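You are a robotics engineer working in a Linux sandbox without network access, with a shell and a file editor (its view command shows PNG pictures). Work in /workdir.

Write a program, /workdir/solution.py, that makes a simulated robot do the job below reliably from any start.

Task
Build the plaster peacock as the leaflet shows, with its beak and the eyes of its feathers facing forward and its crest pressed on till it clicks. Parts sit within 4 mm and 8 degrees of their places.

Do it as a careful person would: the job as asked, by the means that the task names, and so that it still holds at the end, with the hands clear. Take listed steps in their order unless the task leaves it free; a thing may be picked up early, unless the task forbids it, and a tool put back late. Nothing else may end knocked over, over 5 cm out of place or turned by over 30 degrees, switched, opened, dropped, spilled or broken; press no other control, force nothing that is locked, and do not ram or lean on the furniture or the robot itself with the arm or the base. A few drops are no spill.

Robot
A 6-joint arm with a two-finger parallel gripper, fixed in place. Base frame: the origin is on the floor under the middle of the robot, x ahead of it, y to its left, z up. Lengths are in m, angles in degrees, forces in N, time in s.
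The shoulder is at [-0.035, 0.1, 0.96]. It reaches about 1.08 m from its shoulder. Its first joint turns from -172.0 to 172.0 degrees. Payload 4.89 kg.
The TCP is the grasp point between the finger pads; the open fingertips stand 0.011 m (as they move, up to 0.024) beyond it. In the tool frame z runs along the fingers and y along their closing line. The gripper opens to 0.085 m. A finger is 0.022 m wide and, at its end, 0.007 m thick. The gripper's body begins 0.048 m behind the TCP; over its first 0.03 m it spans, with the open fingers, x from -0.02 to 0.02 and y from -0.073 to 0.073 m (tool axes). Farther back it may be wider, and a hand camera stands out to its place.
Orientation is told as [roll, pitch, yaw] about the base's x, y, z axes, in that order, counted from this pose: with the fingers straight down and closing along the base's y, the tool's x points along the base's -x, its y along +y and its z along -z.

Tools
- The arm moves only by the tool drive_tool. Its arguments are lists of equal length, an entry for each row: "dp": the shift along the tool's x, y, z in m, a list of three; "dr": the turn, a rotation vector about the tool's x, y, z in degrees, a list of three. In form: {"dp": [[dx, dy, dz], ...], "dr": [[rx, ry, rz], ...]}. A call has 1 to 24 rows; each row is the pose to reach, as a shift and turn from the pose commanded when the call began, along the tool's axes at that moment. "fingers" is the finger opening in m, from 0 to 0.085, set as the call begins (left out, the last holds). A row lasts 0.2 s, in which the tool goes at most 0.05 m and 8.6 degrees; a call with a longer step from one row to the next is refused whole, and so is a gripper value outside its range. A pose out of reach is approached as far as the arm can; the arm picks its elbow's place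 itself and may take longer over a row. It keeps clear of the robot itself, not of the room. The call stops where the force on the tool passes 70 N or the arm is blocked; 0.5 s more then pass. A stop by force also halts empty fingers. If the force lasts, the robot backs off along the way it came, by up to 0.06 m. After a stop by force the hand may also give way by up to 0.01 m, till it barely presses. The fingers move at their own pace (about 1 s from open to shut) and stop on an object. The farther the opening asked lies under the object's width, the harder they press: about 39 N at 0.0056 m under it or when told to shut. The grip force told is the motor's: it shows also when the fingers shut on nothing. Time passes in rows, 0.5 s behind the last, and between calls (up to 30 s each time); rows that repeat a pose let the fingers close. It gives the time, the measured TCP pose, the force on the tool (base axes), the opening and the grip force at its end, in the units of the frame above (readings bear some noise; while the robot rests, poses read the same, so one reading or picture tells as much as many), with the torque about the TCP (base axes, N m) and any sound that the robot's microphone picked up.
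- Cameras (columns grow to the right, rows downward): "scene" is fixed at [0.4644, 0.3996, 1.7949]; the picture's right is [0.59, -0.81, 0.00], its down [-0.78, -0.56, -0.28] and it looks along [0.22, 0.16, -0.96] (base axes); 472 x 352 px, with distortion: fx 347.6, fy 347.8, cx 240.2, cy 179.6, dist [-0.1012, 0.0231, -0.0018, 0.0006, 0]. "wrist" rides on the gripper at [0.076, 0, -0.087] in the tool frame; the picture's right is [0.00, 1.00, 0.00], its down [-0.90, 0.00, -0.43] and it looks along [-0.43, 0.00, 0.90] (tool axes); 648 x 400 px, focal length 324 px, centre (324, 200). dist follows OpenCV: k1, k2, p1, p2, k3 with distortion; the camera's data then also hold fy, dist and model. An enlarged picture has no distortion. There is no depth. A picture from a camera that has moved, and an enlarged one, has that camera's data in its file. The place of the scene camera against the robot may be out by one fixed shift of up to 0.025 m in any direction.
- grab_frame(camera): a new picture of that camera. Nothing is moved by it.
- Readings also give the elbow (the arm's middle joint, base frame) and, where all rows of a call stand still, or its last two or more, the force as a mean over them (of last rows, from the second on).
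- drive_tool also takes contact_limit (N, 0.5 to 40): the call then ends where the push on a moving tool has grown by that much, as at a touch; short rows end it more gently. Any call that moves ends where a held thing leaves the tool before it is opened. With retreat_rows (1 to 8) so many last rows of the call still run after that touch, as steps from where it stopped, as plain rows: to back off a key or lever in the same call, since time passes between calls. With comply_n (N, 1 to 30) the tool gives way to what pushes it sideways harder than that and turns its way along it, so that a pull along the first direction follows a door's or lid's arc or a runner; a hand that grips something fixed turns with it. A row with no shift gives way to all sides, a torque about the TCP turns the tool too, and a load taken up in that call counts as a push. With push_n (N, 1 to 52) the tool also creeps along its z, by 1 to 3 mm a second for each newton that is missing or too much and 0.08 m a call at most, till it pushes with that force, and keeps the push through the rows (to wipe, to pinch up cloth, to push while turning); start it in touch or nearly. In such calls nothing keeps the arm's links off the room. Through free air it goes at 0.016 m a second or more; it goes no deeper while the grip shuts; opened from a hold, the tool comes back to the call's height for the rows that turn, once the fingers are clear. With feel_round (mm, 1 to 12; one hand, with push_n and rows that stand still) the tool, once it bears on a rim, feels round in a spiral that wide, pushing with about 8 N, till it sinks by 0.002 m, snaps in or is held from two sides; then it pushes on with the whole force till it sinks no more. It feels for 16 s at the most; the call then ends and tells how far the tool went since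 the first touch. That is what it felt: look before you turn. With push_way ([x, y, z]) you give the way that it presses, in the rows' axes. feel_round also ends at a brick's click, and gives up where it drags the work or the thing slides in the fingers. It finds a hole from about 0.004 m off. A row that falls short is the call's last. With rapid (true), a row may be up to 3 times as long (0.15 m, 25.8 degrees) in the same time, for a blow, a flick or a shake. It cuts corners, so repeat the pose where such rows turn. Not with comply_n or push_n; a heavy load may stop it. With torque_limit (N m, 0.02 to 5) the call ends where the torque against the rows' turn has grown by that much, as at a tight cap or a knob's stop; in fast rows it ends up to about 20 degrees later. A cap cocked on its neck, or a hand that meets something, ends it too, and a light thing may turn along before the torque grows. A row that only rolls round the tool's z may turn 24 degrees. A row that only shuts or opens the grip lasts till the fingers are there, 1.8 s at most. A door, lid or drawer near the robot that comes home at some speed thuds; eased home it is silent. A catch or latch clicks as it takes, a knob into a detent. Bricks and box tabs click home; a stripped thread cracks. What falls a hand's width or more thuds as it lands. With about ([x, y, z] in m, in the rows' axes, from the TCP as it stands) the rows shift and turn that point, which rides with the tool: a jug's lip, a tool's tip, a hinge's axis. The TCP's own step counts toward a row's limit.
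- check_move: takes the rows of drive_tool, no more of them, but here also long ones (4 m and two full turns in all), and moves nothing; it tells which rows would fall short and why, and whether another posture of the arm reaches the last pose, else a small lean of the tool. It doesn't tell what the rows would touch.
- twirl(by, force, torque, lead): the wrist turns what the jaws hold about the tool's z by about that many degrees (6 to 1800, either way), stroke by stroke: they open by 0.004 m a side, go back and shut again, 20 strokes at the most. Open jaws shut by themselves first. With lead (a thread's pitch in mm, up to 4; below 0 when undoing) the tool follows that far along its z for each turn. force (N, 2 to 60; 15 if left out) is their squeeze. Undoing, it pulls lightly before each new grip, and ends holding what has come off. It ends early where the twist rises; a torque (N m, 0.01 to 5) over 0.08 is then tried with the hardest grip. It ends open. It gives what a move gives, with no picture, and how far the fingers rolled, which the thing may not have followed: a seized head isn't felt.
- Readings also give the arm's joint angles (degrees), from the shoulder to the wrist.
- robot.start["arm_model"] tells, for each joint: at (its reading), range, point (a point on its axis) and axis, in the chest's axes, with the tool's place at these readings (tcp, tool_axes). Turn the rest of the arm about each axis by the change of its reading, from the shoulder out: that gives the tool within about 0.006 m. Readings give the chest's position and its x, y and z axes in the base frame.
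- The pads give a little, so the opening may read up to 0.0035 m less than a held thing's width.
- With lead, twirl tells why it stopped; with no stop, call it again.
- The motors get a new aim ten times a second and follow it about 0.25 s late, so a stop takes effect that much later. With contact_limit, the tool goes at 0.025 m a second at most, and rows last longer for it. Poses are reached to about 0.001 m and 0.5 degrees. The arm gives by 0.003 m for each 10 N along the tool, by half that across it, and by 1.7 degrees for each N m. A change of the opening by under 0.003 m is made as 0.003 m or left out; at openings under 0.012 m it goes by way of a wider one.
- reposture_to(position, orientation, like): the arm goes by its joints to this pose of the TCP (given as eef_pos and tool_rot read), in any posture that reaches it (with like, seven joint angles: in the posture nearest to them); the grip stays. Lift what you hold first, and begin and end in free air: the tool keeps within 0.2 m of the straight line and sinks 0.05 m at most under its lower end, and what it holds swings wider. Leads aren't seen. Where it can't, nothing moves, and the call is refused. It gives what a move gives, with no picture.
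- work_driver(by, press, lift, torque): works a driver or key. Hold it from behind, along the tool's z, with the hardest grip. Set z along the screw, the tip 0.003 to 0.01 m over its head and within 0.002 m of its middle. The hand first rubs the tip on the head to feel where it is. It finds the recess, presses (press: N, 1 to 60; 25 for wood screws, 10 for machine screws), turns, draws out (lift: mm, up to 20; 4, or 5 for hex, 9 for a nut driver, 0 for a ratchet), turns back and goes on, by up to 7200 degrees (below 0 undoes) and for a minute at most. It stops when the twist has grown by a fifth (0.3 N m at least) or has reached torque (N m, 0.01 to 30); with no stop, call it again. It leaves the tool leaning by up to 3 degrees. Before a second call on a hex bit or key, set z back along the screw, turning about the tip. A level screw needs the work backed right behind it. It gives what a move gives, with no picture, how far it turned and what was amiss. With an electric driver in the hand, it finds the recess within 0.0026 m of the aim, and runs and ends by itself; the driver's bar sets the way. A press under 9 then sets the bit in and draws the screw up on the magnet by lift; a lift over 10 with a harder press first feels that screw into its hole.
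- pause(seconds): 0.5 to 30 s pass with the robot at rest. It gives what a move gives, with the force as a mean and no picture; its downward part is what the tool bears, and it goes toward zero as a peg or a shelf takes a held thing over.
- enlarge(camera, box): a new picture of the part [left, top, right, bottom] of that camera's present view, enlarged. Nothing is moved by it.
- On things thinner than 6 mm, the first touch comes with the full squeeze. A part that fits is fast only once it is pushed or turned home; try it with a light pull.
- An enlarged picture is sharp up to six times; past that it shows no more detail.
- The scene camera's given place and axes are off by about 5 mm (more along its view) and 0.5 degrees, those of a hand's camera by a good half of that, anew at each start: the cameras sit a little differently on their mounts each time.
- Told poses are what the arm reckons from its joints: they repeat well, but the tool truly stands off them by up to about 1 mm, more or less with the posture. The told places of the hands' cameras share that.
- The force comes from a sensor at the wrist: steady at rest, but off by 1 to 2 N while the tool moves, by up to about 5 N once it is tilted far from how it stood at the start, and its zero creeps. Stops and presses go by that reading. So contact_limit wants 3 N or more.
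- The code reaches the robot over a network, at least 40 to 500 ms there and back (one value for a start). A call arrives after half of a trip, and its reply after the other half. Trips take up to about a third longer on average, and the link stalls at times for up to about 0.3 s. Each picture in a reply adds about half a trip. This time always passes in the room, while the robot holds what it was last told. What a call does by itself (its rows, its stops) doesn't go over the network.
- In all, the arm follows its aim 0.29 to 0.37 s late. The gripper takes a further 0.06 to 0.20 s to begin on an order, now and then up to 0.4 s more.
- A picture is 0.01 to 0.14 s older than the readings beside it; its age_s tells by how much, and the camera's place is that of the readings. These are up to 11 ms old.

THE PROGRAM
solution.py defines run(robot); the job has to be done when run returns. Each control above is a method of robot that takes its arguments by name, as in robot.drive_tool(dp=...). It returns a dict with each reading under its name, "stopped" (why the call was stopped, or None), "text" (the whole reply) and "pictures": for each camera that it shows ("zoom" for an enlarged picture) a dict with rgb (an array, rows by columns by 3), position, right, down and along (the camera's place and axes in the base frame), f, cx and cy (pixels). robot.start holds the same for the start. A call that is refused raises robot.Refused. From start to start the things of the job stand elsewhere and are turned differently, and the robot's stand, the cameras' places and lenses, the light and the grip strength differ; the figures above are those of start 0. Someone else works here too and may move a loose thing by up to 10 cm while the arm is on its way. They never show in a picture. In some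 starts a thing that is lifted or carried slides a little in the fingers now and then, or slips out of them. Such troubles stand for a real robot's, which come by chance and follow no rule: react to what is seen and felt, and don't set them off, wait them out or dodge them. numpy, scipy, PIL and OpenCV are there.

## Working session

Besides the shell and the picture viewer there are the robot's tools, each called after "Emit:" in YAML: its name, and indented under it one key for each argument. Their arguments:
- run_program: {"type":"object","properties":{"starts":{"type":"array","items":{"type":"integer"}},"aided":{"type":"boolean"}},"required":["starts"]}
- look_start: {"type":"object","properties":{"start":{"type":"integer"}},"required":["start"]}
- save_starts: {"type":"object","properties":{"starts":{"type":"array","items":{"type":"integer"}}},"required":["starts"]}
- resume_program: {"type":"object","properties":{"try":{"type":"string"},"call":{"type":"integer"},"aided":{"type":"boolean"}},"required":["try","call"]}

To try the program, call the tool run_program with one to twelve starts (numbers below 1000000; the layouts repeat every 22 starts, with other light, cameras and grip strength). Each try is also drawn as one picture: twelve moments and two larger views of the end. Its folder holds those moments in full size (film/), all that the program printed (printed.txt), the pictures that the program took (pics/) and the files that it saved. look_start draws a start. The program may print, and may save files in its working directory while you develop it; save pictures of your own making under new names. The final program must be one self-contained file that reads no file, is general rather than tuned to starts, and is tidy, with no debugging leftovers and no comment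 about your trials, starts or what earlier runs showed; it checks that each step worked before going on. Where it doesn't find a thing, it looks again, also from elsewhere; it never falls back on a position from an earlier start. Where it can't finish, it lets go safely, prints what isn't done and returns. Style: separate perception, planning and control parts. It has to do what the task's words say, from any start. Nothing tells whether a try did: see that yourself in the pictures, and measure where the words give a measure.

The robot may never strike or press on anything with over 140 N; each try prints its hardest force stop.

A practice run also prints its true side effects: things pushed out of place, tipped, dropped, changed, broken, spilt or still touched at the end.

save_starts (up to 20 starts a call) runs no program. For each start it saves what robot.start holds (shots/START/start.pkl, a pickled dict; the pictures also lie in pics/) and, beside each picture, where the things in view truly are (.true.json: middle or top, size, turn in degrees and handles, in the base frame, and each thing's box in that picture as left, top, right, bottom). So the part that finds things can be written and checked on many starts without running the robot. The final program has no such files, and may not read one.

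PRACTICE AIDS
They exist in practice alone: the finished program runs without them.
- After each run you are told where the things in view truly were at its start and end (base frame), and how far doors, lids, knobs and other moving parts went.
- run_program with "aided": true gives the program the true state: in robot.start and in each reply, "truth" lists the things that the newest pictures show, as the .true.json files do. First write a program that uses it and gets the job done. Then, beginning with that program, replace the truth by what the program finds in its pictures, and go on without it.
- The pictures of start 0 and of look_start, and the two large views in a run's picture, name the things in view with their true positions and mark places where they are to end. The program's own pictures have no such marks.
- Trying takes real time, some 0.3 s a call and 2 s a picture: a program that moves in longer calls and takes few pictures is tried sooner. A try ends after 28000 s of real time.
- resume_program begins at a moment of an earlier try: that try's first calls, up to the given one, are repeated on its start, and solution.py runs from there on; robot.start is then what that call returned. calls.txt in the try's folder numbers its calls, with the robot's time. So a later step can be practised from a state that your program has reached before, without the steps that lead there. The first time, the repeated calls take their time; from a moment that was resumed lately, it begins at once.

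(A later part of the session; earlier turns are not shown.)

```bash
cd /workdir && cut -c1-230 runs/046_start1008/debug.txt | sed -n 1,175p
```

```text
   0 c0 STOCK
  16 c6     #[0, 1, 2] on_table leaflet 0.67/334 [-2.6 -2.7  0.2 -0.1  0.1 -0.1] 
  89 c34   missing [] blocks 2 corr [ 0.7  1.3  0.9 -0.   0.2  0.3]
 106 c34 TAKE body 0 [377.2 624.6 761.9]
 133 c39     #[22] on_table body 0.84/118 [ 0.6 -0.5  1.1 -0.2 -0.  -0.7]  TRUE [-0.  -0.3 -1.7] tilt 0/0.2
 141 c43   close_on body cost 0.00 tool [ 0.  0. 32. -0. -0. 90.] w 49.7/50.7 sq 18
 148 c45     #[23] fit_held body 0.98/123 [ 0.  -0.2  0.5 -0.9 -0.2  0. ]  TRUE [-0.2 -0.8 -2.4] tilt 0/1.0
 148 c45 PUT body 0
 169 c50     #[25] fit_held body 0.98/123 [ 0.1 -0.2 -0.1 -0.2 -0.1 -0.1]  TRUE [-0.  -1.  -1.2] tilt 1/0.5
 178 c52     nose set_down 3 touched; short by [  0.4  -0.3 -19.8  -0.    0.    0.2] F [1.  0.2 0.4]
 186 c54 SLIDE [564.8 684.3 740.1   0.    0.  -43.7] [489.8 639.3 740.1   0.    0.  176.3]
 206 c60     #[26] on_table plinth 0.95/201 [-0.1 -0.1  0.2 -0.   0.1  0.1]  TRUE [ 0.3 -0.  -0.3] tilt 0/0.2
 215 c64   close_on plinth cost 0.00 tool [ 0.  41.8 80.  -0.   0.   0. ] w 22.1/22.4 sq 20
 246 c73     #[27, 28] on_table plinth 0.97/393 [-0.5 -0.2 -0.   0.  -0.  -0.1]  TRUE [-0.  -0.1 -0.1] tilt 0/0.1
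 246 c73 TAKE green feather 2 [330.7 793.7 810.1]
 254 c76     #[29] on_table block 0.98/97 [ 0.2  0.8  0.  -0.  -0.  -0. ]  TRUE [ 1.   0.6 -0.1] tilt 0/0.0
 255 c77     #[30] in_block green feather 0.94/63 [-0.   0.7  0.   0.3 -0.   0.3]  TRUE [ 0.7  0.2 -0.1] tilt 0/0.3
 265 c81   close_on green feather cost 0.03 tool [   0.    -0.3   94.    15.7    0.  -179.3] w 7.9/8.7 sq 25
 271 c83     #[31] fit_held green feather 0.91/89 [ 1.4 -0.3  0.1  0.1 -0.8 -0.4]  TRUE [-0.   0.6  0.7] tilt 0/1.0
 271 c83 PUT green feather 2
 301 c88     #[33] fit_held green feather 0.96/91 [-0.2 -0.  -0.  -0.   0.1  0.1]  TRUE [0.3 0.2 0.9] tilt 61/60.2
 301 c88     #[32] on_table plinth 0.95/207 [-0.9 -0.   0.3  0.1  0.1 -0.2]  TRUE [ 0.7 -0.1 -0.4] tilt 0/0.2
 307 c89     nose 4 False off [ 0.5 -0.6 30.7 -0.1 -0.3 -0. ] F [-1.9 -0.4 -0.9] sq 25
 309 c90     #[34] fit_held green feather 0.92/91 [ 0.   0.   0.   0.  -0.   0.1]  TRUE [ 0.9 -0.   0.8] tilt 61/59.8
 309 c90     #[34] on_table plinth 0.97/97 [ 0.   0.1  0.1 -0.  -0.1  0.2]  TRUE [ 0.8 -0.3 -0.2] tilt 0/0.1
 312 c91     nose 4 False off [-0.2  0.2 27.2  0.1 -0.1  0.1] F [-1.9 -0.7 -0.8] sq 25
 326 c93     nose 5 True off [-0.4  0.  -0.9  0.2  0.3  0.2] F [-1.1 -0.2 -1.2] sq 25
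 330 c94     nose 7 False off [-0.5 -0.1 -1.2  0.1  0.4  0.2] F [-1.8 -0.5  3.2] sq 25
 356 c103     #[35, 36] on_table plinth 0.94/350 [-0.7 -0.5 -0.3 -0.1  0.   0.5]  TRUE [-0.5 -0.   0.1] tilt 0/0.1
 356 c103     #[35, 36] fit_seated green feather 0.98/305 [-0.5 -0.1  0.9  0.6  2.9  0.3]  TRUE [-0.5  0.9 -0.9] tilt 63/62.9
 357 c103 TAKE green feather 1 [288.2 836.1 810.1]
 367 c106     #[37] on_table block 1.00/108 [ 0.6  0.3  0.  -0.  -0.  -0.2]  TRUE [ 0.4  0.2 -0.1] tilt 0/0.0
 369 c107     #[38] in_block green feather 0.93/54 [-0.   0.4  0.   0.3 -0.   0.2]  TRUE [-0.   0.  -0.1] tilt 0/0.3
 380 c111   close_on green feather cost 0.00 tool [   0.    -0.3   94.    -0.     0.  -180. ] w 7.9/8.7 sq 25
 387 c113     #[39] fit_held green feather 0.91/79 [ 1.1 -0.3  0.   0.  -0.6 -0.5]  TRUE [-0.7  0.5  0.6] tilt 0/0.8
 387 c113 PUT green feather 1
 410 c117     #[41] fit_held green feather 0.93/80 [ 0.1  0.1  0.   0.1 -0.1  0.3]  TRUE [0.2 0.2 0.4] tilt 1/0.3
 410 c117     #[40] on_table block 1.00/103 [ 1.5  0.2 -0.1 -0.  -0.  -0.1]  TRUE [-0.1  0.5 -0. ] tilt 0/0.0
 414 c118     nose 4 False off [ 0.  -0.8 26.8 -0.2 -0.2  0.2] F [-0.4  0.1  0.2] sq 25
 416 c119     #[42] fit_held green feather 0.90/79 [-0.2 -0.  -0.  -0.   0.1  0.1]  TRUE [ 0.3 -0.   0.2] tilt 1/0.2
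 416 c119     #[42] on_table block 0.97/59 [ 0.5  0.1 -0.   0.   0.   0. ]  TRUE [-0.6  0.5 -0.1] tilt 0/0.0
 419 c120     nose 4 False off [ 0.3  0.5 23.2 -0.2 -0.1  0.2] F [-0.4 -0.2  0.2] sq 25
 433 c122     nose 5 True off [-0.2  0.1 -0.3  0.2  0.  -0.2] F [-0.4 -0.   0.9] sq 25
 436 c123     nose 7 False off [-0.3  0.1 -0.3  0.2  0.  -0.1] F [0.4 0.5 6.2] sq 24
 443 c125     SHORT line 8 [-0.3 -0.3  2.9 -0.   0.1  0. ] [  33.2   54.7   45.4  100.4   90.5 -132.3]
 455 c129   review green feather [-1.1 -0.1  0.1 -0.  -0.1  0.1]  TRUE [ 0.5  0.1 -0.2] tilt 0/0.1
 455 c129 TAKE green feather 1 [687.5 566.  810.2]
 464 c132     #[44] on_table block 0.95/110 [-1.1  0.5 -0.2 -0.  -0.2 -0. ]  TRUE [ 0.6 -0.   0.1] tilt 0/0.2
 466 c133     #[45] in_block green feather 0.98/90 [ 0.   0.4 -0.  -0.2  0.  -0.2]  TRUE [-0.8  0.1  0.3] tilt 0/0.2
 477 c137   close_on green feather cost 0.47 tool [ 0.  -0.3 94.  -0.  40.   0. ] w 7.9/8.7 sq 24
 485 c139     #[46] fit_held green feather 0.92/113 [-2.4 -0.4  0.4 -0.   1.3 -0. ]  TRUE [ 0.1 -0.1  0.1] tilt 0/1.2
 485 c139 PUT green feather 1
 506 c144     #[48] fit_held green feather 0.91/111 [-0.2  0.   0.  -0.   0.1  0. ]  TRUE [ 0.3 -0.2  0.6] tilt 61/59.8
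 506 c144     #[47] on_table plinth 0.94/101 [ 0.4 -0.1  0.1  0.   0.1 -0.2]  TRUE [-1.   0.1 -0.2] tilt 0/0.1
 510 c145     nose 4 False off [ 0.2 -0.6 30.4 -0.2 -0.   0.1] F [-0.7  0.7 -0.1] sq 24
 511 c146     #[49] fit_held green feather 0.92/113 [ 0.2  0.  -0.  -0.  -0.1  0.1]  TRUE [-0.  -0.   0.3] tilt 61/60.0
 511 c146     #[49] on_table plinth 0.99/99 [-0.1  0.1  0.2 -0.   0.1  0.1]  TRUE [-1.  -0.1 -0.3] tilt 0/0.1
 514 c147     nose 4 False off [-0.1  0.2 27.9  0.1  0.  -0.1] F [-0.9  0.8 -0.1] sq 24
 527 c149     nose 5 True off [ 0.1  0.5 -1.   0.3  0.1  0. ] F [-0.2  2.5 -0.6] sq 24
 531 c150     nose 7 False off [ 0.2  0.7 -1.7 -0.1  0.2  0.1] F [-3.3  2.   3. ] sq 24
 549 c157     #[50, 51] on_table plinth 0.93/282 [ 1.3  0.7 -0.1 -0.   0.  -0.7]  TRUE [-0.2 -0.6  0. ] tilt 0/0.0
 549 c157     #[50, 51] fit_seated green feather 0.95/274 [ 0.  -0.4  0.9  0.7 -2.7 -0.1]  TRUE [ 0.1 -0.1  0. ] tilt 63/62.6
 550 c157 TAKE yellow feather 2 [374.4 751.7 810.1]
 561 c160     #[52] on_table block 1.00/110 [ 0.2 -0.1 -0.   0.   0.   0. ]  TRUE [ 0.1  0.4 -0.1] tilt 0/0.0
 562 c161     #[53] in_block yellow feather 0.96/51 [-0.   0.3  0.   0.3 -0.   0.4]  TRUE [-0.1  0.7 -0.1] tilt 0/0.3
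 571 c165   close_on yellow feather cost 0.00 tool [   0.    -0.3   94.    -0.     0.  -180. ] w 7.9/8.7 sq 25
 578 c167     #[54] fit_held yellow feather 0.89/81 [-1.9 -0.3 -0.   0.1  1.  -0.2]  TRUE [ 0.4  0.4 -5.2] tilt 0/1.1
 578 c167 PUT yellow feather 2
 603 c172     #[56] fit_held yellow feather 0.85/79 [ 1.1  0.  -6.  -0.  -0.5  0.2]  TRUE [ 0.8  0.2 -4.5] tilt 38/39.3
 603 c172     #[55] on_table plinth 0.93/208 [-0.7  0.2  0.1  0.1  0.1  0. ]  TRUE [ 0.5 -0.6 -0.2] tilt 0/0.1
 609 c175     #[58] fit_held yellow feather 0.86/79 [ 0.1 -0.   0.  -0.  -0.1  0.1]  TRUE [ 0.8  0.3 -4.1] tilt 39/39.9
 609 c175     #[57] on_table plinth 0.95/202 [ 0.   0.1  0.1  0.1  0.1 -0. ]  TRUE [ 0.4 -0.8 -0.2] tilt 0/0.1
 613 c176     nose 4 False off [ 0.4 -0.7 31.7 -0.3  0.3 -0.2] F [-2.1 -0.8  0.2] sq 24
 615 c177     #[59] fit_held yellow feather 0.84/79 [-0.  0. -0.  0.  0. -0.]  TRUE [ 1.1  0.  -4.2] tilt 40/40.5
 615 c177     #[59] on_table plinth 0.96/98 [ 0.1 -0.2 -0.   0.   0.   0.1]  TRUE [ 0.4 -0.7 -0.1] tilt 0/0.0
 618 c178     nose 4 True off [ 0.2  2.  29.1 -0.4  0.  -0.1] F [-2.3 -1.5  0.8] sq 23
 628 c179     nose 5 True off [-0.7  1.5  5.8 -0.5  0.2 -0.1] F [-2.4 -4.2 -1.1] sq 24
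 632 c180     nose 8 False off [-0.7  2.1 28.7 -0.4  0.2 -0.1] F [-2.2 -3.1 -1.1] sq 24
 635 c181     #[60] fit_held yellow feather 0.42/77 [-1.6 -0.5  0.  -0.5  0.9 -0.2]  TRUE [  1.4   0.1 -22.3] tilt 39/41.2
 635 c181     #[60] on_table plinth 0.93/91 [ 0.5  0.7 -0.1 -0.   0.1  0.4]  TRUE [ 0.8 -0.3 -0.1] tilt 0/0.1
 640 c182     nose 4 True off [-2.8  0.1 28.3 -0.1  0.5 -0. ] F [-2.5 -1.5 -0.8] sq 24
 644 c183     nose 5 True off [-2.4  0.  23.2 -0.1  0.4 -0. ] F [-2.1 -1.4  0.7] sq 24
 648 c184     nose 8 False off [-2.5  0.  29.1 -0.1  0.6 -0.1] F [-3.6 -1.6 -0.5] sq 24
 650 c185     #[61] fit_held yellow feather 0.42/77 [-0.3  0.3  0.   0.3  0.2  0. ]  TRUE [  2.   -0.1 -22.8] tilt 39/40.8
 650 c185     #[61] on_table plinth 0.94/87 [ 0.1 -0.2 -0.   0.   0.1  0.1]  TRUE [ 0.6 -0.1 -0.1] tilt 0/0.1
 656 c186     nose 4 False off [-2.   0.3 27.4  0.1  0.4  0.2] F [-6.3 -0.6 -0.5] sq 24
 661 c187     nose 5 True off [-1.9  0.3 24.  -0.1  0.   0.2] F [-4.2 -1.4  1.1] sq 24
 665 c188     nose 8 False off [-1.4  0.3 28.5 -0.   0.3  0.2] F [-5.8 -0.3 -1.8] sq 24
 667 c189     #[62] fit_held yellow feather 0.44/77 [-0.9  0.1  0.   0.1  0.5 -0. ]  TRUE [  2.   -0.2 -23. ] tilt 40/41.0
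 667 c189     #[62] on_table plinth 0.92/89 [ 0.3  0.3 -0.   0.   0.1  0.1]  TRUE [ 0.4 -0.4 -0.1] tilt 0/0.1
 671 c190     nose 4 False off [ 0.2 -0.1 28.3  0.   0.2 -0.3] F [-7.4 -0.5  0.9] sq 24
 676 c191     nose 5 True off [ 0.6 -0.6 23.4 -0.1  0.1 -0.1] F [-5.5 -2.3  0.4] sq 24
 680 c192     nose 8 False off [ 0.9 -0.2 28.5  0.  -0.1 -0.1] F [-7.  -0.8 -1.4] sq 24
 683 c193     #[63] fit_held yellow feather 0.44/78 [-3.6 -0.   0.  -0.   2.1 -0. ]  TRUE [  3.   -0.  -23.2] tilt 42/42.0
 683 c193     #[63] on_table plinth 0.91/90 [-0.3 -0.5  0.   0.  -0.  -0. ]  TRUE [ 0.7  0.  -0.1] tilt 0/0.0
 687 c194     nose 4 False off [-1.6  0.3 28.1  0.1  0.2 -0.1] F [-7.  -0.7  1.6] sq 24
 693 c195     nose 5 True off [-1.4  0.1 24.1 -0.1  0.  -0.1] F [-5.8 -1.  -0.5] sq 24
 697 c196     nose 8 False off [-1.2  0.6 27.3  0.1  0.2 -0.1] F [-6.8 -0.7 -2.3] sq 24
 699 c197     #[64] fit_held yellow feather 0.47/78 [-0.6 -0.   0.  -0.   0.4  0. ]  TRUE [  3.2   0.8 -23.4] tilt 41/40.6
 699 c197     #[64] on_table plinth 0.94/89 [ 0.4  0.2 -0.   0.   0.  -0. ]  TRUE [ 0.3 -0.1 -0.1] tilt 0/0.0
 703 c198     nose 4 False off [-0.4  0.3 27.7 -0.2 -0.   0.1] F [-7.2 -2.7 -0.9] sq 24
 708 c199     nose 5 True off [ 0.2  0.7 23.5  0.  -0.1  0.2] F [-4.4 -0.4  2. ] sq 24
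 712 c200     nose 8 False off [ 0.2  0.7 27.6 -0.2 -0.   0.1] F [-5.7 -2.5 -2.3] sq 23
 715 c201     #[65] fit_held yellow feather 0.54/80 [-2.7 -0.1  0.  -0.1  1.6 -0.1]  TRUE [  3.7   0.5 -23.3] tilt 42/41.5
 715 c201     #[65] on_table plinth 0.93/92 [-0.5  0.  -0.  -0.   0.  -0. ]  TRUE [ 0.7 -0.2 -0.1] tilt 0/0.0
 719 c202     nose 4 True off [-0.9 -0.1 27.8  0.4  0.6 -0.1] F [-1.9 -1.2  0.1] sq 24
 723 c203     nose 5 True off [-1.  -0.1 24.3  0.3  0.4 -0.1] F [-1.8 -1.4  0.9] sq 24
 726 c204     nose 8 False off [-1.3  0.2 28.4  0.4  0.4 -0.1] F [-1.9 -0.1 -0.5] sq 24
 728 c205     #[66] fit_held yellow feather 0.51/82 [-1.1  0.2  0.   0.2  0.6 -0. ]  TRUE [  4.2   0.1 -23.8] tilt 42/41.1
 728 c205     #[66] on_table plinth 0.96/92 [ 0.3  0.2  0.  -0.   0.   0.1]  TRUE [ 0.4 -0.4 -0.1] tilt 0/0.0
 731 c206     nose 4 True off [-1.8 -0.4 27.9  0.   1.1 -0.2] F [-1.7 -1.2 -0.1] sq 24
 736 c207     nose 5 True off [-2.1 -0.4 24.1 -0.1  1.1 -0.2] F [-2.1 -1.2  1. ] sq 24
 739 c208     nose 8 False off [-2.   0.3 28.8  0.2  1.  -0. ] F [-3.4 -0.7 -1. ] sq 24
 743 c209     #[67] fit_held yellow feather 0.52/81 [-1.  -0.1  0.  -0.   0.6 -0.1]  TRUE [  5.   -0.2 -23.6] tilt 43/41.6
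 743 c209     #[67] on_table plinth 0.95/94 [-0.2 -0.   0.   0.   0.  -0.1]  TRUE [ 0.6 -0.3 -0.1] tilt 0/0.0
 747 c210     nose 4 False off [-2.8 -0.7 27.4  0.   0.3 -0.2] F [-3.9  0.2  0.7] sq 24
 751 c211     nose 5 True off [-3.  -0.8 23.8 -0.1 -0.1 -0.2] F [-3.9 -0.9  0.8] sq 24
 755 c212     nose 8 False off [-2.8 -1.  28.2 -0.   0.  -0.3] F [-4.2 -0.2 -1.4] sq 23
 757 c213     #[68] fit_held yellow feather 0.52/81 [ 0.2  0.1 -0.   0.1 -0.1 -0.1]  TRUE [  4.5   0.1 -23. ] tilt 41/39.9
 757 c213     #[68] on_table plinth 0.98/93 [-0.  -0.3 -0.   0.   0.   0. ]  TRUE [ 0.6 -0.  -0.1] tilt 0/0.0
 762 c214     nose 4 True off [-1.6 -0.4 28.4  0.2  0.4 -0. ] F [-1.  -1.2  0.5] sq 24
 766 c215     nose 5 True off [-1.9 -0.3 24.1  0.2  0.3 -0. ] F [-1.8 -1.1  1.1] sq 24
 769 c216     nose 8 False off [-2.1 -0.5 28.1  0.2  0.3 -0. ] F [-1.6 -0.4 -0.4] sq 25
 771 c217     #[69] fit_held yellow feather 0.52/82 [-0.8 -0.1  0.  -0.   0.4 -0.1]  TRUE [  4.8   0.1 -23.6] tilt 42/40.8
 771 c217     #[69] on_table plinth 0.95/93 [ 0.1  0.   0.   0.   0.  -0. ]  TRUE [ 0.6 -0.1 -0.1] tilt 0/0.0
 776 c218     nose 4 True off [-2.5  0.7 28.2 -0.2  0.4 -0.1] F [-2.4 -1.3 -0.4] sq 24
 780 c219     nose 5 True off [-2.6  0.9 23.7 -0.1  0.3 -0.2] F [-1.5 -1.3  0.8] sq 24
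 783 c220     nose 8 False off [-2.8  0.7 28.8 -0.1  0.3 -0.2] F [-1.7 -1.1  0.3] sq 24
 785 c221     #[70] fit_held yellow feather 0.52/81 [-0.2 -0.  -0.  -0.   0.1 -0.1]  TRUE [  4.3   0.7 -23.7] tilt 42/40.4
 785 c221     #[70] on_table plinth 0.96/95 [ 0.1  0.3  0.  -0.  -0.   0. ]  TRUE [ 0.5 -0.4 -0.2] tilt 0/0.0
 785 c221 TROUBLE the yellow feather does not find its seat
 790 c222     nose 12 False off [-3.3  0.5 48.9 -0.1  0.4 -0.2] F [-1.6 -0.8 -0.3] sq 24
 790 c222 STOCK
 818 c228     #[71, 72] on_table plinth 0.94/358 [ 0.1 -0.8 -0.7 -0.2  0.1 -0. ]  TRUE [0.4 0.3 0.6] tilt 0/0.2
 838 c232     #[73, 74] on_table plinth 0.91/336 [-0.1  0.2 -0.8 -0.2  0.1 -0. ]  TRUE [0.4 0.  0.7] tilt 0/0.2
 838 c232     #[73, 74] fit_seated green feather 0.89/274 [-0.2 -0.4  1.1  0.5 -2.9 -0.3]  TRUE [ 1.3  0.8 -0.7] tilt 63/62.7
 838 c232     #[73, 74] fit_seated green feather 0.95/236 [-0.6  0.   1.3  0.2  2.9  0.2]  TRUE [-0.8  0.1 -0.4] tilt 63/63.0
 890 c246     #[75, 84, 85] on_table block 0.96/298 [-0.9 -1.4  0.2  0.  -0.   0.1] 
 890 c246     #[75, 84, 85] on_table block 1.00/207 [-1.6 -0.9  0.   0.   0.  -0. ] 
 890 c246   missing [] blocks 2 corr [ 0.7  1.3  0.9 -0.   0.2  0.3]
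 890 c246 PUT yellow feather 2
 910 c250     #[87] fit_held yellow feather 0.70/88 [  1.6   1.6 -17.5   0.9   1.1   0.8]  TRUE [  3.5   0.1 -10. ] tilt 40/41.3
 910 c250     #[86] on_table plinth 0.33/218 [ 1.  -4.8 -0.1  0.2 -0.1 -0.9]  TRUE [ 2.4 -3.6 -0. ] tilt 0/0.2
 910 c250 TROUBLE the plinth is not where it was
 910 c250 STOCK
 941 c256     #[88, 89] on_table plinth 0.91/366 [ 3.8 -9.5 -0.5 -0.1  0.1 -5.8]  TRUE [-0.5 -0.3  0.4] tilt 0/0.1
 963 c260     #[90, 91] on_table plinth 0.92/335 [-0.5  0.2 -0.5 -0.1  0.1 -0.2]  TRUE [-0.  -0.6  0.4] tilt 0/0.2
 963 c260     #[90, 91] fit_seated green feather 0.90/274 [-0.  -0.5  1.   0.1 -2.8 -0.2]  TRUE [ 0.9  0.5 -0.8] tilt 63/62.7
 964 c260     #[90, 91] fit_seated green feather 0.97/248 [-0.6  0.   1.2 -1.1  2.9 -0.1]  TRUE [-0.5 -0.2 -0.4] tilt 63/63.0
1021 c274     #[92, 101, 102] on_table block 0.95/292 [ 0.6  0.4  0.2  0.  -0.1 -0.1] 
1021 c274     #[92, 101, 102] on_table block 0.97/224 [1.  0.2 0.3 0.  0.  0.2] 
1021 c274   missing [] blocks 2 corr [ 0.7  1.3  0.9 -0.   0.2  0.3]
1021 c274 PUT yellow feather 0
1039 c278     #[104] fit_held yellow feather 1.00/59 [  5.9  -1.9 -11.5  -1.   -1.9  -0.1]  TRUE [-0.6  0.6  0.9] tilt 2/2.1
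1039 c278     #[103] on_table block 0.99/118 [ 1.2  1.   0.1 -0.   0.1  0.1]  TRUE [-0.8  0.3 -0.2] tilt 0/0.1
1056 c282     #[106] fit_held yellow feather 0.98/59 [-0.1  0.  -0.   0.   0.   0. ]  TRUE [-0.9  0.4  1.4] tilt 1/0.2
1056 c282     #[105] on_table block 1.00/117 [-1.1  0.1  0.  -0.  -0.1 -0. ]  TRUE [ 0.3  0.3 -0.1] tilt 0/0.1
1060 c283     nose 4 False off [ 0.3  0.5 27.4  0.2  0.1 -0.1] F [0.2 0.4 0.8] sq 24
1061 c284     #[107] fit_held yellow feather 0.95/59 [ 0.1  0.   0.   0.  -0.1  0. ]  TRUE [-0.3  0.   1.5] tilt 1/0.2
1061 c284     #[107] on_table block 0.98/64 [ 0.3 -0.   0.  -0.  -0.  -0. ]  TRUE [-0.   0.3 -0.1] tilt 0/0.0
1064 c285     nose 4 False off [ 0.2  3.4 23.6 -0.3  0.1 -0.1] F [0.5 0.6 1.2] sq 24
1068 c286     nose 5 True off [-0.4  3.5 18.7 -0.3  0.1 -0.1] F [-0.1  1.1  1.5] sq 24
1071 c287     nose 8 False off [-0.4  3.4 25.  -0.3  0.1 -0.1] F [ 0.8  0.6 -0.1] sq 24
1073 c288     #[108] fit_held yellow feather 0.97/59 [-0.6 -0.  -0.  -0.   0.3  0. ]  TRUE [-0.4  0.3 -0.1] tilt 1/0.5
1073 c288     #[108] on_table block 0.98/64 [-0.2 -0.2 -0.   0.   0.  -0. ]  TRUE [ 0.1  0.5 -0.1] tilt 0/0.0
1076 c289     nose 4 False off [ 0.8  0.5 23.   0.1 -0.2 -0. ] F [ 0.3 -0.   0.1] sq 23
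1085 c291     nose 5 True off [ 0.2  0.2 -0.2  0.  -0.   0.3] F [0.9 0.6 1.7] sq 24
1088 c292     nose 7 False off [ 0.2  0.2 -0.2  0.  -0.   0.3] F [ 0.8 -0.2  6.5] sq 24
1093 c294     SHORT line 8 [-0.  -0.6  3.7  0.   0.   0. ] [ 64.5  56.8  39.1  93.7  96.7 109. ]
1101 c297   review yellow feather [ 0.6 -2.7  0.1  0.8 -0.8  0.2]  TRUE [-0.7  0.6 -0.2] tilt 3/1.1
1101 c297 TAKE yellow feather 2 [329.1 791.1 810.2]
1112 c300     #[110] on_table block 0.98/106 [-0.   0.4  0.  -0.  -0.  -0.2]  TRUE [ 0.2  0.1 -0.1] tilt 0/0.0
1114 c301     #[111] in_block yellow feather 0.91/53 [ 0.   2.8  0.   2.2 -0.  -0.3]  TRUE [-0.6 -0.3 -0.2] tilt 3/3.1
1125 c305   close_on yellow feather cost 0.00 tool [   0.    -0.3   94.    -0.     0.  -180. ] w 7.9/8.7 sq 26
1132 c307     #[112] fit_held yellow feather 0.90/81 [-0.6 -0.2 -0.   0.2  0.3 -0.4]  TRUE [-0.6  0.4 -0. ] tilt 3/3.3
```

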